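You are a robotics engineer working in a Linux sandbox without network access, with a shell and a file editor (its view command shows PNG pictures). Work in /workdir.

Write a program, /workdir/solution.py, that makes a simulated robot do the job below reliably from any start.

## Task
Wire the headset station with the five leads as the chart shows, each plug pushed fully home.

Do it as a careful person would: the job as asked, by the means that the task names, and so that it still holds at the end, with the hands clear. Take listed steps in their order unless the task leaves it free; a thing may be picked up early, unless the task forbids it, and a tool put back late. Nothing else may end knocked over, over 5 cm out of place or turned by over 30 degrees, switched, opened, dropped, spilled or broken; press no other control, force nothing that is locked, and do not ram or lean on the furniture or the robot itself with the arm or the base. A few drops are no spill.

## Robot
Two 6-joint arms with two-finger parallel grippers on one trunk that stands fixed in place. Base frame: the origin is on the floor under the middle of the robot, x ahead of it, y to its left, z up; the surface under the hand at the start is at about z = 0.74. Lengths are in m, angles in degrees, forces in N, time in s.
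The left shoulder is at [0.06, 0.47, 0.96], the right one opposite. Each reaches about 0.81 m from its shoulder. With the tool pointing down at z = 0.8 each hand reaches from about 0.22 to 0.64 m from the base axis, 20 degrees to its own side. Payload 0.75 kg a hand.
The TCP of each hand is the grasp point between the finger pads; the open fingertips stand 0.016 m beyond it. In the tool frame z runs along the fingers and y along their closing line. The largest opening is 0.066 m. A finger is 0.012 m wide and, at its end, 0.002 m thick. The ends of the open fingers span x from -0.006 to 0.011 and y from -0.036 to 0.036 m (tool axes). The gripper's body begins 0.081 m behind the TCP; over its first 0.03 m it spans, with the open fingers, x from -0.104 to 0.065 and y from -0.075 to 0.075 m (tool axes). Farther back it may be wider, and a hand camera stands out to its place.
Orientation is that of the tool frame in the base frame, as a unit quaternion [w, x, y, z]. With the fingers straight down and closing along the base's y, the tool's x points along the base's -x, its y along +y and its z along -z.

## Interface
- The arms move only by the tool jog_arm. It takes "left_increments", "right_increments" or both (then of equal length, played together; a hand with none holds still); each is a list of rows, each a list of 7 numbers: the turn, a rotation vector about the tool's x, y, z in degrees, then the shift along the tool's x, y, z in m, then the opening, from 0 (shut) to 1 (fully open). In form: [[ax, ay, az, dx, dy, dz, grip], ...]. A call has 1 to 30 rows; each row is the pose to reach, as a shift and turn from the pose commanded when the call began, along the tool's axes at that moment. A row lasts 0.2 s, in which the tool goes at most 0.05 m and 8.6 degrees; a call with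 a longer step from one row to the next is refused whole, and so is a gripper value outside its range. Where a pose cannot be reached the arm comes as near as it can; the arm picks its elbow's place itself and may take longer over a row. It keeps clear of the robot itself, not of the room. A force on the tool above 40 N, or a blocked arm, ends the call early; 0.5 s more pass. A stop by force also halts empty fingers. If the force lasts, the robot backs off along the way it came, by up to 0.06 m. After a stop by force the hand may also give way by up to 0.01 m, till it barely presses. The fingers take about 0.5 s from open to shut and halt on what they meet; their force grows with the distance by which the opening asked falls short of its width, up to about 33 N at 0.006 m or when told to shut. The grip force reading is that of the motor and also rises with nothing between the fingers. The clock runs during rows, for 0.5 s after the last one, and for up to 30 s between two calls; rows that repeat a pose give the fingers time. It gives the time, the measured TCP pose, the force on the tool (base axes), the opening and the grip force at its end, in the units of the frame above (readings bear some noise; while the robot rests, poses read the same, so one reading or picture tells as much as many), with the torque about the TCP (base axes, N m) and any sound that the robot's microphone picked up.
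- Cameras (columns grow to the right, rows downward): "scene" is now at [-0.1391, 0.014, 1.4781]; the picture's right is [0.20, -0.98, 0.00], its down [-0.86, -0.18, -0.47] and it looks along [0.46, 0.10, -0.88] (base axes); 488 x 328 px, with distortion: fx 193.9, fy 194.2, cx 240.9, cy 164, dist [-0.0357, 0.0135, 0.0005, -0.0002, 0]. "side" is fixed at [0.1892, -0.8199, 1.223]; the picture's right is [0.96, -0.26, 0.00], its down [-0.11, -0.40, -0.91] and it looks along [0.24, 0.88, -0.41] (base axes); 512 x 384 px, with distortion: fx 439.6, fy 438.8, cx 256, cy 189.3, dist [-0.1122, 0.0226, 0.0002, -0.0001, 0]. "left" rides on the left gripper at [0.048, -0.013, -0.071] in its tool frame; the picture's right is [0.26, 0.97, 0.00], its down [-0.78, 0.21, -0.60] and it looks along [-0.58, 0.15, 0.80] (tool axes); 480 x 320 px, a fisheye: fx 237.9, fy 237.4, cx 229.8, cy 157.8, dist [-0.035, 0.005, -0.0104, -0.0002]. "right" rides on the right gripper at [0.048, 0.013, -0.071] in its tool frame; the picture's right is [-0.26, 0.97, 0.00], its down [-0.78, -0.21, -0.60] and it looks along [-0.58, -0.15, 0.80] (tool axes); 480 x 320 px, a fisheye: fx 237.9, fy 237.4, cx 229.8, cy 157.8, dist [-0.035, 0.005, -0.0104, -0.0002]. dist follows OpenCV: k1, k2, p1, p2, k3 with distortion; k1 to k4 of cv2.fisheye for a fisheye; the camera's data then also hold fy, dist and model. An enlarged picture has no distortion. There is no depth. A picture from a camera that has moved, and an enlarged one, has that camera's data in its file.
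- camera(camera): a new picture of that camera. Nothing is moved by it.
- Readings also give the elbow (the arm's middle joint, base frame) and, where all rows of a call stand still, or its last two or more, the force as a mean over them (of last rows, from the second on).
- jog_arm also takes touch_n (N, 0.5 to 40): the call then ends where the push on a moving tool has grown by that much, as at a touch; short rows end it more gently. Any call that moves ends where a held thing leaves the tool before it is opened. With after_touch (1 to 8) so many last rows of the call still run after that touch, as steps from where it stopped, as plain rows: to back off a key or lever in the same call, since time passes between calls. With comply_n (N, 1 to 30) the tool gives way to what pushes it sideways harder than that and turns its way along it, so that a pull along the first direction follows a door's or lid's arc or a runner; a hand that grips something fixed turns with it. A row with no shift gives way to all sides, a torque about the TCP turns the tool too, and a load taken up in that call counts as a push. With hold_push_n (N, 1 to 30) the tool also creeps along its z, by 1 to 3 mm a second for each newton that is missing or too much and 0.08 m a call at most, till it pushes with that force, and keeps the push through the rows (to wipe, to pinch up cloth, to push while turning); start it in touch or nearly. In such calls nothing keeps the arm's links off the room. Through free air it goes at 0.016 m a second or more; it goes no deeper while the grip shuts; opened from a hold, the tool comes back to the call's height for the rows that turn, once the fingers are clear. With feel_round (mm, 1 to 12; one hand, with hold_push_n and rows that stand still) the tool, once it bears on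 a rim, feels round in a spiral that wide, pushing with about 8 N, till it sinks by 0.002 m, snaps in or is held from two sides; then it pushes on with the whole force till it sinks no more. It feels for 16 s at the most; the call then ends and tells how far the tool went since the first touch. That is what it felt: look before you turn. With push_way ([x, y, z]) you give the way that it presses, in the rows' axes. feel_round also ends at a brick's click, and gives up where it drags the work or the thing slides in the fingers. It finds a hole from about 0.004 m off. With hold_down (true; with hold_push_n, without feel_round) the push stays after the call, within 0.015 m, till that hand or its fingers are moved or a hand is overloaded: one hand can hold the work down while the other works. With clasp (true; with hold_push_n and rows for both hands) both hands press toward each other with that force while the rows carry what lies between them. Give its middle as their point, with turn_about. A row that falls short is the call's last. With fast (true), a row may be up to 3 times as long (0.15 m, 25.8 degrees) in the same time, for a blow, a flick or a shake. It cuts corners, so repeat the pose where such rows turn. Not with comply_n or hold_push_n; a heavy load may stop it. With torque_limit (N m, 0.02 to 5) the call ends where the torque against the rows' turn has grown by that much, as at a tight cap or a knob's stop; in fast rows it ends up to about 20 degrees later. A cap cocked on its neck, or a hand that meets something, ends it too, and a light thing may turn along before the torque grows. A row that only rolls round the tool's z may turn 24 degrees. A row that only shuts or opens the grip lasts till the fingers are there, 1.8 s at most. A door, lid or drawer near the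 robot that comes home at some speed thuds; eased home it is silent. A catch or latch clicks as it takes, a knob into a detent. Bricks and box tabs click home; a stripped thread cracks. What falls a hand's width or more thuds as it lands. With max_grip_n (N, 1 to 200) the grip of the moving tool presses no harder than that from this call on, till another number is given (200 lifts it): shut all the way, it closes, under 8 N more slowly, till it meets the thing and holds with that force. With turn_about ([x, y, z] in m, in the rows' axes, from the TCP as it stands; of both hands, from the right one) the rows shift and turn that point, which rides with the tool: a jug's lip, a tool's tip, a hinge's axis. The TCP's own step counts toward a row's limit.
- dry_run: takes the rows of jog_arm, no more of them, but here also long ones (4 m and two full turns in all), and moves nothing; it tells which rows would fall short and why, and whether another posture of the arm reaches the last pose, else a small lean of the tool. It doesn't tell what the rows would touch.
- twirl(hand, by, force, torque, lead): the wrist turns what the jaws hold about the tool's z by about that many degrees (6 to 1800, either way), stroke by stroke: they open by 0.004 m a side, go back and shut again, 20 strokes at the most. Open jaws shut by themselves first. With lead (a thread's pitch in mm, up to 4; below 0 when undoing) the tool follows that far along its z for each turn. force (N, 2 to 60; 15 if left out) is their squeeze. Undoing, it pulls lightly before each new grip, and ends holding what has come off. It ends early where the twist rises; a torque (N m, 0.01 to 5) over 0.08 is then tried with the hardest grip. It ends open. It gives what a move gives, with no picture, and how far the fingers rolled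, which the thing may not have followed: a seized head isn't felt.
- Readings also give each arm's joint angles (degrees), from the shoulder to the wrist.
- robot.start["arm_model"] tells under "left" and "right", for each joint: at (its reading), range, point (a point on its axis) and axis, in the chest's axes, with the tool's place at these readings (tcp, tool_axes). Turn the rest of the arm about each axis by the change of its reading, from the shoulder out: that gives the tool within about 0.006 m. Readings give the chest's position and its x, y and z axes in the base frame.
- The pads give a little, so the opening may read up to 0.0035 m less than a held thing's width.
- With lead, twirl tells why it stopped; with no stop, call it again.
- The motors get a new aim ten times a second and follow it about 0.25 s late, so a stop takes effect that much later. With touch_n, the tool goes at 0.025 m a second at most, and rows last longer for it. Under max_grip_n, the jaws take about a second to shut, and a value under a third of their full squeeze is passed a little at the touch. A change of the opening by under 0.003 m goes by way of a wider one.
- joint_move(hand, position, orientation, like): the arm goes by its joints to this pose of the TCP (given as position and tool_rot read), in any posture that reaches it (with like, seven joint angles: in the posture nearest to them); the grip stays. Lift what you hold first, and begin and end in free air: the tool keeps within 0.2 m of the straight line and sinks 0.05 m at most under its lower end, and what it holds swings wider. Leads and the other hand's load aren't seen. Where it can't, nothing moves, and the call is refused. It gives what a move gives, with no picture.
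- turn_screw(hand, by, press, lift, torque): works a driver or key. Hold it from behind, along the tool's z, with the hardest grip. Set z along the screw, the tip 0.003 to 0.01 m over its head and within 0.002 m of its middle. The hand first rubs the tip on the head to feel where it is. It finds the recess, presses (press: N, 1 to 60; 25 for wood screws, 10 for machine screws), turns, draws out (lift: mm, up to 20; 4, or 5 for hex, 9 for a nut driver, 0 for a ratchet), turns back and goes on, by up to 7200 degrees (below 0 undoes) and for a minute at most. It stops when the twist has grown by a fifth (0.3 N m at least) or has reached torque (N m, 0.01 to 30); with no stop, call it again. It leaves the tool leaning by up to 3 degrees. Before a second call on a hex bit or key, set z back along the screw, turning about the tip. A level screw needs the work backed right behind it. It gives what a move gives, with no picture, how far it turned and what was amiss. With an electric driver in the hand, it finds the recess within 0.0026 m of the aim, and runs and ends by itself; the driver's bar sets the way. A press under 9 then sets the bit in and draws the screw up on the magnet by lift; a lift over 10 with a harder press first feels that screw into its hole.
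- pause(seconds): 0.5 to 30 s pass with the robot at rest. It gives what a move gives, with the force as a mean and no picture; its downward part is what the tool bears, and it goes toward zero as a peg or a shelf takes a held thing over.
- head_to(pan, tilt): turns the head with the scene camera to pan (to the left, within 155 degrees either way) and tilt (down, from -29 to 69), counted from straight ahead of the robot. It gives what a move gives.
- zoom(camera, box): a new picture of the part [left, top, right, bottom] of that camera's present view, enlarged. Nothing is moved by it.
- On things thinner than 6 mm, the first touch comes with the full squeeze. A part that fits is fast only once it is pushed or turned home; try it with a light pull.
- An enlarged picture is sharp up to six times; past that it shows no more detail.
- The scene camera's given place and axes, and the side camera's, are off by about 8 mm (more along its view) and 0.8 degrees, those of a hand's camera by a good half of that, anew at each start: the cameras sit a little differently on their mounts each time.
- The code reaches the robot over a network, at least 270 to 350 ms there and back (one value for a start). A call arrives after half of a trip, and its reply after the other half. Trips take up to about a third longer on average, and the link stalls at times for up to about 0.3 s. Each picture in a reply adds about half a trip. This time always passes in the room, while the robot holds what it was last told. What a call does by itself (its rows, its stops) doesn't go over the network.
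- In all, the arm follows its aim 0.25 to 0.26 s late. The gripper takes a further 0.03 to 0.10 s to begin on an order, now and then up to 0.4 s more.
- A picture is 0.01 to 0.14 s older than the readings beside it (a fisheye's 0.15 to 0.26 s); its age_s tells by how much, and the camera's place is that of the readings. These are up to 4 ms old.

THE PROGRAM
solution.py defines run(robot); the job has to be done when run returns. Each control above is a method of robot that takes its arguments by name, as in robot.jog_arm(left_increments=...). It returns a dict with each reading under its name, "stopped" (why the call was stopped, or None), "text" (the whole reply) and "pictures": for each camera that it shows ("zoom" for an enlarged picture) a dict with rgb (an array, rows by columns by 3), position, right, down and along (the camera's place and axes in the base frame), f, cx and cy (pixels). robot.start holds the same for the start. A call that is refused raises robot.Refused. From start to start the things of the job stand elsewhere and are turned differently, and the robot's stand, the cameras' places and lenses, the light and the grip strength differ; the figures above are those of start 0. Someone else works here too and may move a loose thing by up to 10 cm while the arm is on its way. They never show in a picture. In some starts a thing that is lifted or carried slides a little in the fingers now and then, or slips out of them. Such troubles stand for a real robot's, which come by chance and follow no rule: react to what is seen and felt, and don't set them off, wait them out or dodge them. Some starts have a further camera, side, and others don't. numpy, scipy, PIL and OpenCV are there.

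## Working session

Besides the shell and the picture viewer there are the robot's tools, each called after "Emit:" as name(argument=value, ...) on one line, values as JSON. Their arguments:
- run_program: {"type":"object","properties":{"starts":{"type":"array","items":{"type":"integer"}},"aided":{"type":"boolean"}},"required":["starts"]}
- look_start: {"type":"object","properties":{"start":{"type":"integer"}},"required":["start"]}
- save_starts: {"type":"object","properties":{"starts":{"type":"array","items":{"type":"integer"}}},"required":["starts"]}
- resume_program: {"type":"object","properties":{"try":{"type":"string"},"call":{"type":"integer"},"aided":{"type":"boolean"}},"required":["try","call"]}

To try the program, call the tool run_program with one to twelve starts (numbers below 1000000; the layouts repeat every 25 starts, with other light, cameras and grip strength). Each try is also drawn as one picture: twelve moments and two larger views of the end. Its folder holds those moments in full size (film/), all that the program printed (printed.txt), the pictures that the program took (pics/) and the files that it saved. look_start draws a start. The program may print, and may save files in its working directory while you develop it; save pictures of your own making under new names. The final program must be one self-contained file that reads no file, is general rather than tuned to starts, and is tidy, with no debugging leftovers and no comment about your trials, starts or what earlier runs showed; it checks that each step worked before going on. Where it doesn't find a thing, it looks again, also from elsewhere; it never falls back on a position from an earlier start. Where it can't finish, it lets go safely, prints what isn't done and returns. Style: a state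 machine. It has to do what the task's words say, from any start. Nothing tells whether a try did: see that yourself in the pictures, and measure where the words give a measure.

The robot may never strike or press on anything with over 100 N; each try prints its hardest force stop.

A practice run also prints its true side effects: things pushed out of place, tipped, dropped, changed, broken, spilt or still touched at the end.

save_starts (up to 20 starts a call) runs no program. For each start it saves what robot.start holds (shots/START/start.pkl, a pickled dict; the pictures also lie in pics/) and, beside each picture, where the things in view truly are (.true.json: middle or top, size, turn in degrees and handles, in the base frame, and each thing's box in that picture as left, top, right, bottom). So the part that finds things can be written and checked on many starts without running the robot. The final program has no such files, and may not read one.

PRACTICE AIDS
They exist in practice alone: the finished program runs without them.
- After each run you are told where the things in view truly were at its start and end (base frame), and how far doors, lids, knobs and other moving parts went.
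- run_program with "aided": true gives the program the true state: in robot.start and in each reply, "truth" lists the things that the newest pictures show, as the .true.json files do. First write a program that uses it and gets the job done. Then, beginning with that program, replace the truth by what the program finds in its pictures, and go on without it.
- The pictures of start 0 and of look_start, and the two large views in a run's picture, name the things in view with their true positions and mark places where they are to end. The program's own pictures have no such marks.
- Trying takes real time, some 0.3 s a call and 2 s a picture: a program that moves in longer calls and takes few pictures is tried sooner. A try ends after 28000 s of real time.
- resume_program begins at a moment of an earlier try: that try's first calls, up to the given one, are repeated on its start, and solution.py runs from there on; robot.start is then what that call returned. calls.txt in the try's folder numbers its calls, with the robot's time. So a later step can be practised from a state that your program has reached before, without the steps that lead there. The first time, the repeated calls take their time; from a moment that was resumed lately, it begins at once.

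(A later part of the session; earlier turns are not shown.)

```bash
cd /workdir && cat src/40_plugs.py src/42_station.py src/45_table.py
```

```text
# ---------------------------------------------------------------------------------------------
# The plugs. A plug's frame lies in the middle of its body's front: x along the tip, y to the left
# ---------------------------------------------------------------------------------------------

BOOT = (9.0, 4.0, 2.8)    # the sleeve behind a plug: its length and its two radii, in mm


@dataclass(frozen=True)
class Plug:
    name: str
    body: tuple           # length, width, height in mm
    tip: tuple
    round: bool = False
    tipped: bool = False

    def shapes(self):
        """Itself and, unless it is round, what it is when it lies on its side."""
        on_side = [(length, height, width) for length, width, height in (self.body, self.tip)]
        return [self] if self.round else [self, Plug(self.name, *on_side, tipped=True)]


@dataclass
class Lying:
    """A loose plug: its shape as it lies, its pose in the base frame, and how well it was made out."""
    shape: Plug
    pose: np.ndarray
    score: float

    @property
    def middle(self):
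        return apply(self.pose, [-self.shape.body[0] / 2 * MM, 0, 0])

    def apart(self, other):
        return float(np.linalg.norm((self.middle - other.middle)[:2]))

    def overlaps(self, other):
        along, across, _ = apply(inverse(self.pose), other.middle) / MM
        length, width = self.shape.body[0], (self.shape.body[1] + other.shape.body[1]) / 2
        return abs(along + length / 2) < 0.8 * length and abs(across) < 0.75 * width


USB_A = Plug("USB-A", (32.1, 18, 9.8), (9, 12, 4.5))
USB_C = Plug("USB-C", (29.2, 14, 9), (6.7, 8.3, 2.6))
HDMI = Plug("HDMI", (32.4, 21, 11.2), (8.6, 14, 4.5))
RJ45 = Plug("RJ45", (27.9, 14.4, 12.8), (12.6, 11.7, 8))
BARREL = Plug("barrel", (30, 11.8, 11.8), (9, 5.5, 5.5), True)


def lathed(profile):
    return np.vstack([np.insert(ring(radius, 24), 0, x, axis=1) for x, radius in profile]) * MM


@functools.cache
def plug_solids(plug):
    """A plug's body, tip and boot as convex solids."""
    length, width, _ = plug.body
    boot = lathed([(-length, BOOT[1]), (-length - BOOT[0], BOOT[2])])
    if plug.round:
        body = lathed([(x, width / 2 - inset) for depth, inset in ((0, 1.1), (0.33, 0.33), (1.1, 0))
                       for x in (-depth, depth - length)])
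        tip = lathed([(0, plug.tip[1] / 2), (plug.tip[0] - 1.5, plug.tip[1] / 2), (plug.tip[0], plug.tip[1] / 2 - 1)])
        return body, tip, boot
    radius, corners = 1.7, np.array(list(itertools.product((-1, 1), repeat=3)))
    octant = unit([point for point in itertools.product((0, 0.4, 1), repeat=3) if max(point) == 1])
    body = np.vstack([corner * (np.array(plug.body) / 2 - radius + radius * octant) for corner in corners])
    tip = np.array([[x, y * (plug.tip[1] / 2 - inset), z * (plug.tip[2] / 2 - inset)] for _, y, z in corners[:4]
                    for x, inset in ((0, 0), (plug.tip[0] - 1.8, 0), (plug.tip[0], 0.9))])
    return (body - [length / 2, 0, 0]) * MM, tip * MM, boot


@functools.cache
def plug_with_lead(plug):
    """The same, and the room in which the first stretch of its lead may lie."""
    end = -plug.body[0] - BOOT[0]
    return *plug_solids(plug), lathed([(end + 1, 3.2), (end - 8, 4), (end - 22, 5.5)])


def plug_edges(view, plug, placed):
    body, tip, boot, lead = plug_with_lead(plug)
    behind_boot = view.covered([apply(placed, boot)], 3)
    on_body = view.covered([apply(placed, body)], 3)
    return Edges.join([outline(view, placed, body, view.hidden | behind_boot, 0),
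                       outline(view, placed, tip, view.hidden | on_body, 0, 0.3),
                       outline(view, placed, boot, view.hidden | on_body | view.covered([apply(placed, lead)]), 0)])


def fit_plug(view, plug, start, expected, sigma, reach=3):
    """A plug's pose in a view, from a start within about reach mm of it."""
    middle = ahead(-plug.body[0] / 2)

    def model(placed):
        edges = plug_edges(view, plug, placed @ inverse(middle))
        edges.points = edges.points - middle[:3, 3]
        return edges

    reaches = np.array([reach, reach, 0.7 * reach, 1.5, 1.2, 0.9, 0.7, 0.5]) * MM
    fit = fit_edges(view, view.smooth, model, start @ middle, expected @ middle, sigma, reaches)
    return Fit(fit.pose @ inverse(middle), fit.share, fit.count, fit.sigma)


def best_fit(fits):
    return max(fits, key=lambda fit: fit.count * fit.share ** 2)


def squared(held):
    """A plug's pose in the tool frame once the pads have centred it and turned it square."""
    along = unit(held[:3, 0] * [1, 0, 1])
    return pose(held[:3, 3] * [1, 0, 1], np.stack([along, [0, 1, 0], np.cross(along, [0, 1, 0])], axis=1))


def fit_held(view, plug, tool, held):
    """The pose in a view of a plug between the fingers, where it may have slid or swivelled; or None."""
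    expected, sigma = tool @ squared(held), spread([3, 0.6, 2], [1, 6, 1])
    fit = fit_plug(view, plug, tool @ held, expected, sigma, 2)
    if fit.share < 0.85:
        middle = ahead(-plug.body[0] / 2)
        starts = [expected @ middle @ pose([x * MM, 0, z * MM], turn("y", pitch)) @ inverse(middle)
                  for x, z in ((0, 0), (4, 0), (-4, 0), (0, -3)) for pitch in (-12, 0, 12)]
        fit = best_fit([fit] + [fit_plug(view, plug, start, expected, 1.5 * sigma) for start in starts])
    return fit if fit.share > 0.6 and fit.count > 40 else None


def seated_gap(view, plug, home):
    """By how many mm a plug in a socket falls short of the front; None if there is no plug in it."""
    starts = [home @ ahead(-gap) for gap in np.arange(0, plug.tip[0], 3)]
    fit = best_fit(fit_plug(view, plug, start, start, spread([5, 0.3, 0.3], 2), 2) for start in starts)
    return -(inverse(home) @ fit.pose)[0, 3] / MM if fit.share > 0.6 and fit.count > 40 else None


# ---------------------------------------------------------------------------------------------
# The station: the chart, and what is known of the devices and sockets
# ---------------------------------------------------------------------------------------------

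@dataclass(frozen=True)
class Socket:
    colour: str
    device: Device
    port: Port
    plug: Plug

    def __str__(self):
        return f"{self.colour} lead, {self.device.name} {self.port.label}"


CHART = tuple(Socket(colour, DEVICES[name], DEVICES[name].port(label), plug) for colour, name, label, plug in (
    ("white", "charger", "INPUT", USB_C), ("white", "power supply", "USB", USB_A),
    ("red", "power supply", "DC", BARREL), ("red", "link unit", "DC", BARREL),
    ("black", "link unit", "VIDEO", HDMI), ("black", "mini computer", "VIDEO", HDMI),
    ("blue", "link unit", "USB", USB_A), ("blue", "mini computer", "USB", USB_A),
    ("yellow", "mini computer", "LAN", RJ45), ("yellow", "router", "LAN", RJ45)))

DEVICE_GAP = 0.045        # between neighbours in the row, roughly
ANTENNAS = np.array([[0.06, -0.04, 0.0], [0.1, 0.04, 0.1]])
PLATFORM = np.array([[-0.3, -0.7, 0.0], [0.175, 0.7, 0.85]])


def partner(socket):
    return next(other for other in CHART if other.colour == socket.colour and other != socket)


def case(device):
    """The lowest and the highest corner of a device's case, in its frame."""
    depth, width, height = np.array(device.size) * MM
    return np.array([[0, -width / 2, -SOCKET_HEIGHT], [depth, width / 2, height - SOCKET_HEIGHT]])


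def envelope(plug):
    """The same for a plug's body and boot."""
    length, width, height = np.array(plug.body) * MM
    return np.array([[-length - BOOT[0] * MM, -width / 2, -height / 2], [0, width / 2, height / 2]])


class Station:
    def __init__(self, link_middle):
        """Begins with a guess at the row of devices, from the middle of the link unit."""
        link = DEVICES["link unit"]
        widths = np.array([device.size[1] * MM + DEVICE_GAP for device in DEVICES.values()])
        places = dict(zip(DEVICES.values(), widths / 2 - np.cumsum(widths)))
        self.fronts = {device: pose(link_middle + [-link.size[0] / 2 * MM, y - places[link], 0])
                       for device, y in places.items()}
        self.found = set()        # devices whose front a hand camera has measured
        self.filled = set()       # sockets with a plug in them

    def locate(self, device, front):
        """Notes a measured front, and shifts along with it the devices that are still guessed."""
        shift = (front - self.fronts[device])[:3, 3]
        for other in set(self.fronts) - self.found:
            self.fronts[other] = pose(shift) @ self.fronts[other]
        self.fronts[device] = front
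        self.found.add(device)

    def home(self, socket):
        """The pose of a plug that is fully home in a socket."""
        return self.fronts[socket.device] @ pose([0, socket.port.y * MM, 0])

    def boxes(self, apart_from=None):
        """What stands on the table: the frame and the two corners of each thing's box."""
        return ([(front, case(device)) for device, front in self.fronts.items()]
                + [(self.home(socket), envelope(socket.plug)) for socket in self.filled - {apart_from}])

    def solids(self):
        margin = np.array([[-1, -3, -1], [1, 3, 3]]) * MM
        return [apply(frame, box(*(corners + margin).T)) for frame, corners in self.boxes()]

    def clearance(self, points, apart_from=None):
        """How near the points come to a device, a seated plug or the robot's platform."""
        nearest = math.inf
        for frame, (low, high) in self.boxes(apart_from) + [(self.fronts[DEVICES["router"]], ANTENNAS), (pose(), PLATFORM)]:
            local = apply(inverse(frame), points)
            nearest = min(nearest, np.maximum(low - local, local - high).max(axis=1).min())
        return nearest

    def gap(self, places):
        """How far each place on the table lies from the nearest device."""
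        gaps = []
        for device, front in self.fronts.items():
            local, (low, high) = apply(inverse(front), places)[..., :2], case(device)[:, :2]
            gaps.append(np.linalg.norm(np.maximum(np.maximum(low - local, local - high), 0), axis=-1))
        return np.min(gaps, axis=0)

    def faces(self, places):
        """Which places lie on the part of the table before the devices."""
        x, y, _ = np.array([front[:3, 3] for front in self.fronts.values()])[::-1].T
        return (places[..., 0] < np.interp(places[..., 1], y, x) + 0.008) & (np.abs(places[..., 1] - y.mean()) < 0.52)

    def lane(self):
        """The x up to which a plug can be carried along the row."""
        return min(front[0, 3] for front in self.fronts.values()) - 0.055


# ---------------------------------------------------------------------------------------------
# Finding things on the table
# ---------------------------------------------------------------------------------------------

@functools.cache
def plug_probes(plug):
    """Points of a lying plug, from its middle: on its body, along its lead, clear of it, ahead of it."""
    length, width, height = np.array(plug.body) * [0.5, 0.5, 0.5 if not plug.round else 0.2]
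    body = np.vstack([box(np.linspace(2.5 - length, length - 2.5, 5), (1.5 - width, 0, width - 1.5), [height - 0.5]),
                      box(np.linspace(5 - length, length - 5, 3), (1.5 - width, width - 1.5), [2 - height])])
    lead = box(-length - np.array([3, 6, 10, 14, 19]), (-1.3, 0, 1.3), [1])
    ahead = box(length + plug.tip[0] + np.array([2, 5, 8, 11]), (-1.3, 0, 1.3), [0])
    clear = np.vstack([box(np.linspace(2 - length, length - 2, 4), (-width - 3, width + 3), (-height, height)),
                       box((-length - 4, -length - 8), (-7.5, 7.5), (-height, height)),
                       box([length + 3.5], (1 - width, width - 1), (-height, height))])
    return [(points * MM).astype(np.float32) for points in (body, lead, clear, ahead)]


def plug_score(body, lead, clear, ahead):
    """How well the tints at the probes agree with a plug, from 0 to 1; a row for each pose."""
    level = np.maximum(body.mean(axis=1, keepdims=True), 1.0)

    def share(values, gain):
        return np.minimum(gain * values / level, 1).mean(axis=1)

    lead, ahead = (values.reshape(len(values), -1, 3).max(axis=2) for values in (lead, ahead))
    clear = clear.reshape(len(clear), -1, 2).min(axis=2)
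    return share(body, 1.15) * (0.55 + 0.45 * share(lead, 1.5)) - share(clear, 1) - 0.15 * share(ahead, 1)


class Tabletop:
    """What a view shows of the table: for each colour of lead, how surely each pixel has it."""

    def __init__(self, view, station, nearest):
        """Nearest: the least x at which the view shows the table."""
        self.view = view
        places = view.on_level(TABLE)
        solids = [apply(inverse(view.pose), solid) for solid in station.solids()]
        hidden = view.hidden | view.covered([solid for solid in solids if solid[:, 2].min() > 0.01], 2)
        self.seen = (hidden == 0) & (places[..., 0] > nearest) & station.faces(places)
        red, green, blue = np.moveaxis(self.contrast(station.gap(places)), -1, 0)
        light, chroma = (red + green + blue) / 3, np.maximum(np.abs(red - green), np.abs(blue - green))

        def above(value, low, high, most=1.0):
            return np.clip((value - low) / (high - low), 0, most)

        self.tints = {"blue": above(blue - red, 0.3, 0.6, 1.5),
                      "red": above(red - green, 0.3, 0.6, 1.5),
                      "yellow": above(green - blue, 0.35, 0.7, 1.5) * above(green - red, -0.6, -0.4),
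                      "white": above(light, 0.08, 0.24, 2.5) * above(-chroma, -0.3, -0.15),
                      "black": above(-light, 0.25, 0.55, 4.0) * above(-chroma, -0.4, -0.25)}
        self.anything = (np.max(list(self.tints.values()), axis=0).clip(0, 1) * self.seen).astype(np.float32)

    def contrast(self, gap):
        """The logarithm of each pixel's colour less that of the table, which darkens toward the devices."""
        logs, known = np.log(self.view.smooth + 6), self.seen[::4, ::4]
        if known.sum() < 20:
            return 0 * logs
        u, v = np.meshgrid(np.linspace(-0.5, 0.5, self.view.width), np.linspace(-0.5, 0.5, self.view.height))
        terms = np.stack([1 + 0 * u, u, v, u * u, u * v, v * v, np.exp(-gap / 0.012), np.exp(-gap / 0.04)], axis=-1)
        rows, values = terms[::4, ::4][known], logs[::4, ::4][known]
        usual = np.vstack([np.median(values, axis=0), np.zeros((5, 3)), np.full((2, 3), -0.15)])
        shading, firmness = usual, np.diag([0, 1, 1, 3, 3, 3, 1, 1])
        for tolerance in (0.3, 0.2, 0.15, 0.1, 0.1):
            weight = 1 / (1 + (np.linalg.norm(values - rows @ shading, axis=1, keepdims=True) / tolerance) ** 2) ** 2
            shading = np.linalg.solve(rows.T @ (rows * weight) + firmness, rows.T @ (values * weight) + firmness @ usual)
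        return (logs - terms @ shading).astype(np.float32)

    def clutter(self, points, apart_from=None):
        """For each row of points of the base frame, the share behind which a lead or plug shows."""
        anything = self.anything
        if apart_from is not None:
            own = [apply(inverse(self.view.pose) @ apart_from.pose, solid) for solid in plug_with_lead(apart_from.shape)]
            anything = anything * (1 - self.view.covered(own, max(0.6 * MM * self.view.f / own[0][0, 2], 1)))
        return sample(anything, self.view.pixels_of(points)).mean(axis=1)

    def shows(self, points):
        return self.view.visible(self.view.pixels_of(points), ~self.seen)

    def tint(self, colour):
        return np.where(self.seen, self.tints[colour], 0.45).astype(np.float32)

    def seeds(self, colour):
        """Places where something of a colour lies that is thicker than a lead."""
        view = self.view
        thick = cv2.distanceTransform((self.tint(colour) > 0.5).astype(np.uint8), cv2.DIST_L2, 3)
        v, u = np.nonzero((thick >= cv2.dilate(thick, np.ones((5, 5)))) & (thick > 1))
        places = view.on_level(TABLE + 6 * MM, np.stack([u, v], axis=1))
        radii = thick[v, u] * apply(inverse(view.pose), places)[:, 2] / view.f
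        seeds = []
        for index in np.argsort(-radii):
            if 3 * MM < radii[index] < 25 * MM and all(np.linalg.norm(places[index] - seed) > 10 * MM for seed in seeds):
                seeds.append(places[index])
        return seeds[:14]

    def plugs(self, colour, shape):
        """The likely plugs of a colour and shape that lie on the table, best first."""
        tint, found = self.tint(colour), []
        shifts = box(range(-14, 15, 2), range(-14, 15, 2), [shape.body[2] / 2 - 6]) * MM
        turns = turn("z", np.arange(0, 360, 6))
        for seed in self.seeds(colour):
            values = []
            for probes in plug_probes(shape):
                pixels = self.view.pixels_of((seed + shifts)[:, None, None] + (turns @ probes.T).transpose(0, 2, 1))
                values.append(sample(tint, pixels.reshape(-1, len(probes), 2)))
            score = plug_score(*values) + np.tile(0.03 * (turns[:, 0, 0] - 1), len(shifts)) - 0.08 * shape.tipped
            for _ in range(2):
                shift, way = divmod(int(score.argmax()), len(turns))
                middle = pose(seed + shifts[shift], turns[way])
                found.append(Lying(shape, middle @ ahead(shape.body[0] / 2), float(score.max())))
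                score[np.repeat(np.linalg.norm(shifts - shifts[shift], axis=1) < 11 * MM, len(turns))] = 0
        return distinct([lying for lying in found if lying.score > 0.3])

    def fitted(self, tint, guess, scale=0.0, change=pose()):
        """A plug fitted by its edges from a guess that is changed about its middle and shifted along the line of sight."""
        view, shape, half = self.view, guess.shape, ahead(guess.shape.body[0] / 2)
        start = inverse(view.pose) @ guess.pose @ inverse(half) @ change
        start = pose(scale * start[:3, 3]) @ start @ half
        fit = fit_plug(view, shape, start, start, spread(15, [4, 5, 15]))
        rim = outline(view, fit.pose, plug_solids(shape)[0], view.hidden, 0)
        if fit.count < 30 or len(rim.points) < 20:
            return Lying(shape, guess.pose, 0.0)
        inside, outside = (sample(tint, view.project(apply(fit.pose, rim.points + rim.across * step * MM))[None]).mean()
                           for step in (-1.5, 2))
        middle = view.pose @ fit.pose @ inverse(half)
        lead, tip = (sample(tint, view.pixels_of(apply(middle, points)).reshape(-1, 3, 2)).max(axis=1).mean()
                     for points in plug_probes(shape)[1::2])
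        pitch, roll = np.degrees(np.arcsin(middle[2, :2])) * [-1, 1]
        height = (middle[2, 3] - TABLE) / MM - shape.body[2] / 2
        odd = 0.04 * shape.tipped + 0.003 * math.hypot(pitch, roll * (not shape.round)) + 0.04 * max(abs(height - 2) - 10, 0)
        level = pose(middle[:3, 3], turn("zy", heading(middle), pitch if abs(pitch) > 7 else 0))
        return Lying(shape, level @ half, fit.share * min(0.5 + 0.7 * inside, 1) - 0.2 * outside - 0.1 * (1 - lead + tip) - odd)

    def measure(self, colour, guesses, rank):
        """The plug that ranks best of those that lie about as guessed; its score tells how well edges and colour agree."""
        tint = self.tint(colour).clip(0, 1)
        tried = [(max((self.fitted(tint, guess, scale) for scale in (-0.07, 0, 0.06)), key=rank), guess) for guess in guesses]
        tried.sort(key=lambda pair: -rank(pair[0]) - pair[1].score / 2)
        fits = [fit for fit, _ in tried]
        changes = [pose(rotation=turn("z", 180))]
        if max(fit.score for fit in fits) < 0.75:
            changes += [ahead(slide) for slide in (-18, -12, -6, 6, 12, 18)]
            changes += [pose(rotation=turn("xy", *lean)) for lean in ((-22, 0), (22, 0), (0, -14), (0, 14))]
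        for (fit, guess), change, scale in itertools.product(tried[:3], changes, (-0.04, 0.03)):
            fits.append(self.fitted(tint, fit if fit.score > 0.65 else guess, scale, change))
        best = max(fits, key=rank)
        return max([best, self.fitted(tint, best)], key=rank)


def distinct(found):
    """Lying plugs, best first, without those that overlap a better one."""
    best = []
    for lying in sorted(found, key=lambda lying: -lying.score):
        if not any(other.overlaps(lying) for other in best):
            best.append(lying)
    return best


def find_link_unit(view):
    """The middle of the blue case in a wide view of the table, or None."""
    places = view.on_level(TABLE + SOCKET_HEIGHT)
    near = (np.abs(places[..., 0] - 0.57) < 0.17) & (np.abs(places[..., 1]) < 0.45)
    logs = np.log(view.smooth + 6)
    blue = logs[..., 2] - logs[..., 0]
    mask = cv2.morphologyEx(((blue > np.median(blue[near]) + 0.35) & near).astype(np.uint8), cv2.MORPH_CLOSE, np.ones((3, 3)))
    contours, _ = cv2.findContours(cv2.morphologyEx(mask, cv2.MORPH_OPEN, np.ones((3, 3))), cv2.RETR_EXTERNAL, cv2.CHAIN_APPROX_SIMPLE)
    if not contours:
        return None
    moments = cv2.moments(cv2.convexHull(max(contours, key=cv2.contourArea)))
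    if moments["m00"] < 0.006 * view.f ** 2:
        return None
    return view.on_level(TABLE + SOCKET_HEIGHT, np.array([moments["m10"], moments["m01"]]) / moments["m00"])
```

```bash
cd /workdir && cat src/60_plan.py xlib5.py exp_std.py mkexp.sh; cat summ.py pushes.py seg.py
```

```text
# ---------------------------------------------------------------------------------------------
# Planning: which lead comes next, which hand takes a plug, how it holds it, and where it brings it
# ---------------------------------------------------------------------------------------------

TILTS = range(-24, 46, 3)
BACKS = {0.36: 0.35, 0.55: 0.0, 0.75: 0.2, 1.27: 0.7, 1.65: 1.2}      # each with its cost
HAND_BODY = np.vstack([box(np.linspace(-104, 65, 7), np.linspace(-75, 75, 7), (-81, -111)), box((35, 62), (-25, 25), [-68])]) * MM
LEAD_SPAN = 0.27          # a plug is put down no farther than this from its seated other end


@dataclass(frozen=True)
class Hold:
    side: str
    tilt: float           # degrees by which the fingers lean toward the plug's tip
    back: float           # where they cross the plug, in lengths of its body from the front; over 1: on its lead

    @functools.cache
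    def tool(self, plug):
        """The tool in the plug's frame, the fingertips just clear of what the plug lies on."""
        tilt = math.radians(self.tilt)
        height = 5 * abs(math.sin(tilt)) + 0.5 - plug.body[2] / 2
        fingertips = np.array([-self.back * plug.body[0] - height * math.tan(tilt), 0, height]) * MM
        return aim(fingertips, 0, self.tilt) @ up(-16)

    @property
    def cost(self):
        return ((self.tilt - 21) / 45) ** 2 + BACKS[self.back]


HOLDS = [Hold(side, tilt, back) for side in SIDE for tilt in TILTS for back in BACKS]


@dataclass
class Plan:
    cost: float
    hold: Hold
    spot: np.ndarray      # where the plug is put down on the way; None if it goes to its socket


@functools.cache
def hand_points(opening):
    """Points on the surface of a hand that is open by so many mm, in the tool frame."""
    shares = np.linspace(0, 1, 9)[:, None, None]
    finger = (FINGER[:4] * (1 - shares) + FINGER[4:] * shares).reshape(-1, 3)
    return np.vstack([*fingers(opening * MM, (finger, KNUCKLE)), HAND_BODY])


def finger_gaps(table, lying, back):
    """For the right and the left finger: how far from the plug's axis it best goes down, and how much it meets."""
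    half = lying.shape.body[1] / 2 if back < 1 else BOOT[1]
    gaps, along = np.array([1.8, 3, 5]), -back * lying.shape.body[0] + np.arange(-8, 7, 1.5)
    result = []
    for side in (-1, 1):
        swept = np.array([box(along, side * (half + np.linspace(0.8, gap + 3, 8)), [0]) for gap in gaps]) * MM
        met = table.clutter(apply(lying.pose, swept), lying) * (gaps + 2) / 6 + 0.02 * (5 - gaps)
        result.append((half + gaps[met.argmin()], met.min()))
    return result


class Planner:
    def __init__(self, station):
        self.station = station
        self.tables = []          # the latest views of the whole table
        self.failed = []          # grasps that have failed: how the plug lay, and the hold
        self.refused = []         # pushes that have failed: the socket and the hold

    def pose_cost(self, side, tool, opening, apart_from=None):
        """How awkward a tool pose is, for the arm and for what stands near; infinite if it won't do."""
        cost = float(strain(side, tool))
        if cost == math.inf:
            return cost
        room = min(self.station.clearance(apply(tool, hand_points(opening)), apart_from), apply(tool, HAND_BODY)[:, 2].min() - TABLE)
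        return cost + max(1 - room / (8 * MM), 0) ** 2 if room > 1 * MM else math.inf

    def viewpoint(self, target, sides=tuple(SIDE)):
        """The easiest hand and tool pose for a look at a front from above and before it."""
        options = [(side, aim(target + [-back, 0, 0.065], 0, tilt), abs(tilt - 24) / 60 + 8 * (back - 0.03))
                   for side in sides for tilt in range(12, 41, 4) for back in (0.03, 0.05)]
        return min(options, key=lambda option: option[2] + self.pose_cost(*option[:2], 66))[:2]

    def covering(self, colour, places):
        """From 0 to 1 for each place: how surely it will lie under or inside a lead's loop once that is seated."""
        ends = np.array([self.station.home(socket)[:2, 3] for socket in CHART if socket.colour == colour])
        before, beside = np.moveaxis(np.abs(places[..., :2] - ends.mean(axis=0)), -1, 0)
        half = abs(ends[0, 1] - ends[1, 1]) / 2
        return np.clip((0.235 - 0.3 * half - before) / 0.04, 0, 1) * np.clip((half + 0.035 - beside) / 0.03, 0, 1)

    def lead_order(self, colours, loose):
        """The order in which the fewest loose plugs have to make way for loops; outer ones do so more easily."""
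        ys = [lying.middle[1] for lying in loose.values()]
        burden = Counter()
        for (socket, lying), colour in itertools.product(loose.items(), colours):
            between = sum(other.colour != socket.colour and y > lying.middle[1] for other, y in zip(loose, ys))
            outer = between in (0, sum(other.colour != socket.colour for other in loose))
            burden[colour, socket.colour] += self.covering(colour, lying.middle) * (1 if outer else 2.5)
        return min(itertools.permutations(colours), key=lambda order: sum(burden[pair] for pair in itertools.combinations(order, 2)))

    def seatings(self, socket):
        """The holds with which a plug can be pushed into a socket, and their costs."""
        plug, home = socket.plug, self.station.home(socket)
        refused = [hold for other, hold in self.refused if other == socket]
        costs = {hold: self.pose_cost(hold.side, home @ ahead(1) @ hold.tool(plug), plug.body[1] + 10, socket)
                 + strain(hold.side, home @ ahead(5) @ hold.tool(plug)) / 4
                 + sum(0.6 for other in refused if other.side == hold.side and abs(hold.tilt - other.tilt) < 7)
                 for hold in HOLDS if hold.tilt > 0 and hold.back < 1}
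        return {hold: cost for hold, cost in costs.items() if cost < math.inf}

    def picks(self, lying, tables):
        """The holds with which a lying plug can be taken, and their costs."""
        crowding = {back: max(sum(met for _, met in finger_gaps(table, lying, back)) for table in tables) for back in BACKS}
        failed = [hold for other, hold in self.failed if other.apart(lying) < 20 * MM]
        costs = {hold: self.pose_cost(hold.side, lying.pose @ hold.tool(lying.shape), lying.shape.body[1] + 10)
                 + hold.cost + 3 * crowding[hold.back]
                 + sum(0.9 * (hold.back == other.back) + 0.5 * (abs(hold.tilt - other.tilt) < 10) for other in failed)
                 for hold in HOLDS}
        return {hold: cost for hold, cost in costs.items() if cost < math.inf}

    def spots(self, socket, lying):
        """Poses in which a plug might be put down, each turned as its lead would pull it, and their costs."""
        station, home = self.station, self.station.home(partner(socket))
        seated = partner(socket) in station.filled
        places = box(np.arange(0.33, station.lane() - 0.01, 0.015), np.arange(-0.52, 0.53, 0.015), [TABLE + socket.plug.body[2] / 2 * MM])
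        if seated:
            places = places[np.linalg.norm(places - home[:3, 3], axis=1) < LEAD_SPAN]
        x, y, _ = (places - apply(home if seated else levelled(lying.pose), [-0.13, 0, 0])).T
        spots = pose(places, turn("z", 0.6 * np.degrees(np.arctan2(y, np.maximum(x, 0.05)))))
        room = apply(spots, box(np.arange(-62, 18, 3), np.arange(-21, 22, 3), [0]) * MM)
        clutter = np.max([table.clutter(room, lying) for table in self.tables], axis=0)
        unseen = 1 - np.any([table.shows(room) for table in self.tables], axis=0).mean(axis=1)
        return spots, 5 * clutter + 2 * unseen + np.linalg.norm(places - lying.pose[:3, 3], axis=1)

    def onward(self, socket, spots, seatings):
        """What it will cost to bring a plug from each spot to its socket, should it turn a little when let go."""
        options = [(hold, cost + hold.cost) for hold, cost in seatings.items() if hold.back == 0.55]
        costs = [np.min([np.full(len(spots), 6.0)] + [
            cost + strain(hold.side, spots @ pose([0.01, 0, 0], turn("z", yaw)) @ hold.tool(socket.plug))
            for hold, cost in options], axis=0) for yaw in (-20, 20)]
        return np.mean(costs, axis=0) + np.linalg.norm((spots - self.station.home(socket))[:, :3, 3], axis=1)

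    def relay(self, shape, picks, spots, costs):
        """The best plan that puts a plug down on one of these spots, or None. One on its side is rolled over."""
        roll = min(math.degrees(math.atan2(*shape.body[1:])) + 10, 48)
        releases = [up(7) @ spots @ pose(rotation=turn("x", way * roll)) for way in (-1, 1)] if shape.tipped else [spots]
        plans = []
        for hold, release in itertools.product(sorted(picks, key=picks.get)[:60], releases):
            totals = picks[hold] + costs + strain(hold.side, release @ hold.tool(shape))
            plans += [Plan(totals[index], hold, release[index]) for index in np.argsort(totals)[:3]]
        for plan in sorted(plans, key=lambda plan: plan.cost):
            if plan.cost + self.pose_cost(plan.hold.side, plan.spot @ plan.hold.tool(shape), shape.body[1] + 10) < math.inf:
                return plan
        return None

    def plans(self, socket, lying, picks, make_way):
        """The best direct plan of each hand and the best by way of a spot; only the last if the plug is to make way."""
        spots, costs = self.spots(socket, lying)
        plans = []
        if make_way:
            costs = costs + 4 * np.max([self.covering(colour, spots[:, :3, 3] - 0.016 * spots[:, :3, 0]) for colour in make_way], axis=0)
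        else:
            seatings = self.seatings(socket)
            costs = costs + self.onward(socket, spots, seatings)
            for side in SIDE if not lying.shape.tipped else ():
                direct = [Plan(cost + picks[hold], hold, None) for hold, cost in seatings.items() if hold in picks and hold.side == side]
                plans.append(min(direct, key=lambda plan: plan.cost, default=None))
        return [plan for plan in plans + [self.relay(lying.shape, picks, spots, costs)] if plan is not None]


# ======================= dev logging =======================
import pickle, os, time, sys
np.set_printoptions(precision=1,suppress=True,linewidth=200)
def six(T): return step_of(T)/spread(1,1)
def say(*a):
    with open('out.txt','a') as f: print(*a,file=f)
_print=print
def print(*a,**k):
    if 'file' not in k: say('!!',*a)
    _print(*a,**k)
G={}
class Spy:
    def __init__(s,robot): s.r=robot; s.start=robot.start; s.Refused=robot.Refused; s.n=0; s.calls=0; s.truth=robot.start.get('truth'); s.last=robot.start; s.tag=''; s.fn=None
    def __getattr__(s,name):
        f=getattr(s.r,name)
        def call(**kw):
            r=f(**kw); s.calls+=1
            if name=='zoom':
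                s.n+=1; os.makedirs('v',exist_ok=True); s.truth=r.get('truth'); s.fn=f'v/{s.n:03d}_{kw["camera"][0]}_{s.tag}'; s.pic=r['pictures']['zoom']
                cv2.imwrite(s.fn+'.jpg',s.pic['rgb'][:,:,::-1],[1,96]); G['over']=None
            elif 'left_position' in r: s.last=r
            ex=[l for l in r['text'].split('\n') if 'heard' in l or 'reach' in l or 'stop' in l and not l.startswith('stops so')]
            if ex or r.get('stopped'): say('   >>',s.calls,name,r.get('stopped'),ex)
            return r
        return call
def overlay(view,P,col):
    R=G['R']
    if G.get('over') is None: G['over']=np.clip(view.rgb*1.4,0,255).astype(np.uint8)[...,::-1].copy()
    for u,w in view.project(P):
        if abs(u)<5000 and abs(w)<5000: cv2.circle(G['over'],(int(u*16),int(w*16)),8,col,-1,cv2.LINE_AA,4)
    cv2.imwrite(R.fn+'_o.jpg',G['over'],[1,92])
def keep(name,view,*args):
    v={k:x for k,x in vars(view).items() if k not in('rgb','smooth','grey','hidden')}; v['hidden']=np.packbits(view.hidden>0)
    with open(G['R'].fn+'.pkl','ab') as f: pickle.dump((name,v,[getattr(a,'name',getattr(a,'label',a)) for a in args],G['R'].truth),f)
def wrap(name,after):
    f=globals()[name]
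    def g(*a,**k):
        r=f(*a,**k)
        try: after(r,*a,**k)
        except Exception as e: say('logfail',name,repr(e))
        return r
    globals()[name]=g
def _face(r,view,device,port,starts,expected,sigma):
    keep('face',view,device,port,expected,sigma); at=pose([0,port.y*MM,0])
    say('     face',G['R'].n,device.name,port.label,'%.2f'%r.share,r.count,'d',six(inverse(expected@at)@r.pose@at),'sg',r.sigma/spread(1,1),'at',six(view.pose@r.pose@at)); overlay(view,apply(r.pose,face_edges(device).points[::2]),(0,255,0))
wrap('fit_round_port',_face)
def _best(r,fits): G['best']=r
wrap('best_fit',_best)
def _pl(r,*a): G['best']=r
wrap('fit_plug',_pl)
def near_truth(plug,P):
    T=[t for t in (G['R'].truth or []) if 'plug' in t['name']]
    if not T: return ''
    m=apply(P,[(plug.tip[0]-BOOT[0]-plug.body[0])/2*MM,0,0]); t=min(T,key=lambda t:np.linalg.norm(m-t['centre']))
    return f"true {t['name']} d{(m-t['centre'])/MM} yaw {wrapped(heading(P)-t['yaw']-90):.0f} tilt {t['tilt']}"
def _see_lying(f):
    def g(W,shapes,size,within):
        G['meas']=[]; thought=W.lying; t=f(W,shapes,size,within); R=G['R']; view=G['table'].view
        keep('lying2',view,W.socket.colour,[(x.name,x.tipped) for x in shapes],(thought.shape.name,thought.shape.tipped,thought.pose),within)
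        l=W.lying
        say('     lying',R.n,'OK' if t else 'NO',l.shape.name+'*'*l.shape.tipped,'%.2f'%l.score,six(l.pose),near_truth(l.shape,l.pose),'|',' '.join('%s%s:%.2f>%.2f'%(m.shape.name,'*'*m.shape.tipped,a.score,m.score) for a,m in G['meas']))
        for m in ([l] if t else [m for _,m in G['meas']]):
            P=inverse(view.pose)@m.pose; overlay(view,apply(P,plug_edges(view,m.shape,P).points),(255,0,255) if t else (0,0,255))
        return t
    return g
Wiring.see_lying=_see_lying(Wiring.see_lying)
_measure=Tabletop.measure
def measure(s,colour,guesses,rank):
    r=_measure(s,colour,guesses,rank); G['meas'].append((max(guesses,key=lambda g:g.score),r)); return r
Tabletop.measure=measure
_tinit=Tabletop.__init__
def tinit(s,view,station,nearest):
    _tinit(s,view,station,nearest); G['table']=s; s.fn=G['R'].fn
    keep('table',view,{d.name:f for d,f in station.fronts.items()},[CHART.index(k) for k in station.filled],nearest)
Tabletop.__init__=tinit
_loose=Wiring.loose_plugs
def loose_plugs(W,colour):
    r=_loose(W,colour); say('     loose',colour,' '.join('%s%s(%.0f %.0f %.0f %.2f)'%(l.shape.name,'*'*l.shape.tipped,*l.middle[:2]/MM,heading(l.pose),l.score) for l in r.values())); return r
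Wiring.loose_plugs=loose_plugs
_order=Planner.lead_order
def lead_order(s,colours,loose):
    r=_order(s,colours,loose); say('     order',r); return r
Planner.lead_order=lead_order
_tip=Wiring.tip
def tip(W):
    r=_tip(W)
    if G['R'].tag=='push' and G.get('lasttip')!=G['R'].calls: say('       tip',G['R'].calls,r,'F',np.array(G['R'].last[W.hand.side+'_wrist_force'])); G['lasttip']=G['R'].calls
    return r
Wiring.tip=tip
def _held(r,view,plug,tool,held):
    f=G['best']; keep('held',view,plug,tool,held); say('     held',G['R'].n,plug.name,'%.2f'%f.share,f.count,'d',six(inverse(tool@held)@f.pose),'sg',f.sigma/spread(1,1),'OK' if r is not None else 'NO'); overlay(view,apply(f.pose,plug_edges(view,plug,f.pose).points),(255,0,255))
wrap('fit_held',_held)
def _gap(r,view,plug,home):
    f=G['best']; keep('gap',view,plug,home); say('     gap',G['R'].n,plug.name,'%.2f'%f.share,f.count,six(inverse(home)@f.pose),r); overlay(view,apply(f.pose,plug_edges(view,plug,f.pose).points),(255,0,255))
wrap('seated_gap',_gap)
wrap('fit_mount',lambda r,view,told,width: say('     mount',None if r is None else (r-told)[:3,3]/MM))
wrap('finger_gaps',lambda r,t,*a: say('     gaps',np.round(r,2).tolist()) if G['R'].tag=='grasp' else None)
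_follow=Arm.follow
def follow(s,path,free=True):
    d=_follow(s,path,free)
    if G['R'].tag in G.get('verbose',('grasp','put_down','take_out')): say('       move',G['R'].calls,s.side[0],'err',(s.pose-path[-1])[:3,3]/MM,six(inverse(path[-1])@s.pose)[3:],'F',np.array(G['R'].last[s.side+'_wrist_force']),'w %.1f'%(s.width/MM))
    return d
Arm.follow=follow
def snapshot(W,name):
    def strip(o): return {k:v for k,v in vars(o).items() if k not in('robot','hands','head','tables','wide')}
    def enc(x):
        if isinstance(x,Socket): return ('#S',CHART.index(x))
        if isinstance(x,Device): return ('#D',x.name)
        if isinstance(x,Plug): return ('#P',x.name,x.tipped)
        if isinstance(x,Planner): return ('#O','Planner',enc(dict(failed=x.failed,refused=x.refused,tables=[])))
        if isinstance(x,(Station,Plan,Hold,Lying)): return ('#O',type(x).__name__,enc(vars(x)))
        if isinstance(x,dict): return ('#d',type(x).__name__,[(enc(k),enc(v)) for k,v in x.items()])
        if isinstance(x,(list,tuple,set)): return ('#l',type(x).__name__,[enc(v) for v in x])
        return x
    os.makedirs('s',exist_ok=True)
    pickle.dump(dict(W=enc(strip(W)),H={h:enc(strip(a)) for h,a in W.hands.items()},head=None if W.head is None else W.head.pose,calls=W.robot.calls,n=W.robot.n,state=name),open(f's/{W.robot.calls}.pkl','wb'))
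def dec(x):
    if not(isinstance(x,tuple) and x and isinstance(x[0],str) and x[0][:1]=='#'): return x
    if x[0]=='#S': return CHART[x[1]]
    if x[0]=='#D': return DEVICES[x[1]]
    if x[0]=='#P': return {p.name:p for p in(USB_A,USB_C,HDMI,RJ45,BARREL)}[x[1]].shapes()[x[2]]
    if x[0]=='#O': o=object.__new__(globals()[x[1]]); o.__dict__.update(dec(x[2])); return o
    if x[0]=='#d': return {'dict':dict,'Counter':Counter}[x[1]]({dec(k):dec(v) for k,v in x[2]})
    return {'list':list,'tuple':tuple,'set':set}[x[1]](dec(v) for v in x[2])
def restore(R,f,cls=None):
    d=pickle.load(open(f,'rb')); s0=pickle.load(open(os.path.dirname(f)+'/start.pkl','rb')); R.start=s0
    W=(cls or Wiring)(R); W.__dict__.update(dec(d['W']))
    for h in SIDE: W.hands[h].__dict__.update(dec(d['H'][h]))
    if W.planner: W.planner.station=W.station
    if d['head'] is not None: W.head=Head.__new__(Head); W.head.robot=R; W.head.pose=d['head']
    R.calls=d['calls']; R.n=d['n']; return W,getattr(W,d['state'])
def traced(W,state,stop=lambda W,name:False):
    R=W.robot; t0=time.time(); os.makedirs('s',exist_ok=True); pickle.dump(R.start,open('s/start.pkl','wb'))
    while state is not None:
        name=state.__name__; R.tag=name; snapshot(W,name)
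        if stop(W,name): break
        info=''
        if name in('sight_socket','grasp'): info=f"{W.socket} {W.plan.hold} cost {W.plan.cost:.2f} spot {None if W.plan.spot is None else W.plan.spot[:2,3]/MM} lying {W.lying.pose[:3,3]/MM} {heading(W.lying.pose):.0f}{' TIPPED'*W.lying.shape.tipped}{' WAY '+W.make_way[0] if W.make_way else ''}"
        say(f'[{R.calls} t{R.last["clock"]:.0f} r{time.time()-t0:.0f}]',name,info)
        try: state=state()
        except Exception:
            import traceback; say('!! CRASH',traceback.format_exc()); raise
    say('END',R.calls,R.last['clock'],time.time()-t0)
def begin(robot):
    R=G['R']=Spy(robot); return R
_play=Arm.play
def play(s,poses):
    d=_play(s,poses); r=G['R'].last
    with open('moves.pkl','ab') as f: pickle.dump(dict(call=G['R'].calls,tag=G['R'].tag,side=s.side,ok=d,cmd=backward(s.side,s.command),q=s.joints,F=r[s.side+'_wrist_force'],M=r[s.side+'_moment'],mean=r.get(s.side+'_mean force')),f)
    return d
Arm.play=play
def run(robot):
    W=Wiring(begin(robot)); traced(W,W.calibrate,lambda W,n:n=='survey' and sum(W.setbacks.values())>=10)
cat src/*.py xlib5.py exp.py > solution.py
import sys,re,glob
for d in sorted(sum([glob.glob(f'runs/{a}*') for a in sys.argv[1:] if a[0]!='-'],[])):
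    L=open(d+'/out.txt').read().split('\n'); print('==',d); cur=''; out=[]
    for l in L:
        m=re.match(r'\[(\d+) t(\d+) r(\d+)\] (\w+) ?(.*)',l)
        if m:
            c,t,r,s,i=m.groups()
            if s=='grasp':
                if cur: out.append(cur)
                i=re.sub(r"Hold\(side='(.)\w+', tilt=(\S+), back=(\S+)\)",r'\1 \2 \3',i).replace(' lead,','').replace('spot None ','').replace(' computer','').replace(' unit','').replace('power supply','psu')
                i=re.sub(r'(\d)\.\d*([ \]])',lambda m:m[1]+m[2],i.split('cost')[1][5:]).join([i.split('cost')[0]+i.split('cost')[1][:5],''])
                cur=f'{c}: {re.sub(" +"," ",i)} |'
            elif s in('push','put_down','give_back','search','release','take_out'): cur+=' '+{'push':'p','put_down':'down','release':'OK'}.get(s,s)
        elif l.startswith('     held') and 'OK' not in l: cur+=' x'
        elif l.startswith('     gap '): w=l.split(); cur+=f' g#{w[1]}:{w[3]}:'+(w[-1] if w[-1]=='None' else '%.1f'%float(w[-1]))
        elif l.startswith('!!'): cur+='\n    '+l.replace(' lead,','')
        elif l.startswith('   >>'): cur+=' '+('STOP' if 'force' in l else 'REACH' if 'reach' in l else '')+''.join(w.upper() for w in re.findall('pop|thud|click|crack',l))
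        elif l.startswith(('END','logfail')): cur+='\n'+l
    out.append(cur)
    for o in out:
        if '-b' not in sys.argv or not re.search(r'\| +(p +OK|down)$',o): print(re.sub(' +',' ',o))
import sys,re,glob
import numpy as np
TIP={'white charger':6.7,'white power':9,'blue':9,'red':9,'black':8.6,'yellow':12.6}
rows=[]
for d in sorted(sum([glob.glob(f'runs/{a}*') for a in sys.argv[1:] if a[0]!='-'],[])):
    st=''; cur=None; n=0; held=''
    for l in open(d+'/out.txt'):
        m=re.match(r'\[(\d+) t(\d+) r(\d+)\] (\w+) ?(.*)',l)
        if m:
            c,t,r,st,i=m.groups()
            if st=='grasp': name=re.sub(r"Hold\(side='(.)\w+', tilt=(\S+), back=(\S+)\).*",r'\1 \2 \3',i).replace(' lead,',''); n=0
            if st=='align': face=[]; held='-'
            if st=='push': n+=1; cur=dict(run=d.split('_start')[1],call=c,name=name,n=n,tips=[],snap=False,stop=False,held=held,face=face); rows.append(cur)
        if st=='align':
            m=re.match(r'\s+held \d+ \S+ (\S+) (\d+) d \[(.*?)\]',l)
            if m: v=[float(x) for x in m[3].split()]; held='%.1f %.1f %.0f'%(v[0],v[2],v[4])+('' if 'OK' in l else 'x')
            m=re.match(r'\s+face (\d+) .*? (\d\.\d\d) (\d+) d',l)
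            if m: face.append(m[3])
        if st=='push':
            m=re.match(r'\s+tip \d+ \[(.*?)\]',l)
            if m: cur['tips'].append([float(x) for x in m[1].split()])
            if l.startswith('   >>'): cur['snap']|='snap' in l; cur['stop']|='force' in l
for r in sorted(rows,key=lambda r:r['name'].split()[0]+(r['name'].split()[1] if r['name'].startswith('white') else '')):
    if r['n']>1 and '-a' not in sys.argv: continue
    T=[t for t in r['tips']]; k=max([i for i,t in enumerate(T) if t[0]<-0.5] or [0])
    w=r['name'].split()
    print('%2s:%-3s %-6s %-4s %s n%d'%(r['run'],r['call'],w[0],w[1][:4],' '.join(w[-3:]),r['n']),'OK' if r['snap'] else '--','S' if r['stop'] else ' ','h(%s)'%r['held'],'f'+'/'.join(r['face']),' '.join('(%.1f %.1f %.1f)'%tuple(t) for t in T[k:k+5]))
import sys,re,glob
d=glob.glob(f'runs/{sys.argv[1]}')[0]; a,b=int(sys.argv[2]),int(sys.argv[3]); c=0; row=''
for l in open(d+'/out.txt'):
    l=l.rstrip(); m=re.match(r'\[(\d+) ',l)
    if m: c=int(m[1])
    if not a<=c<=b: continue
    l=re.sub(' +',' ',l).replace('[ ','[').replace(' ]',']')
    if l.startswith(' tip'): t=re.match(r' tip \d+ (\[.*?\]) F \[(.*?)\]',l); row+=' '+t[1]+'F('+' '.join('%.0f'%float(x) for x in t[2].split())+')'; continue
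    if l.startswith(' >>'): row+=' '+('STOP' if 'force' in l else 'REACH' if 'reach' in l else '')+''.join(w.upper() for w in re.findall('snap|pop|thud|click|crack',l)); continue
    if row: print('   ',row); row=''
    l=re.sub(r' sg \[.*?\]','',l); l=re.sub(r' at \[.*?\]','',l); l=re.sub(r' t\d+ r\d+','',l)
    if not re.match(r'\[\d+\] (align|push|lift|carry)',l): print(l[:190])
print(row)
```

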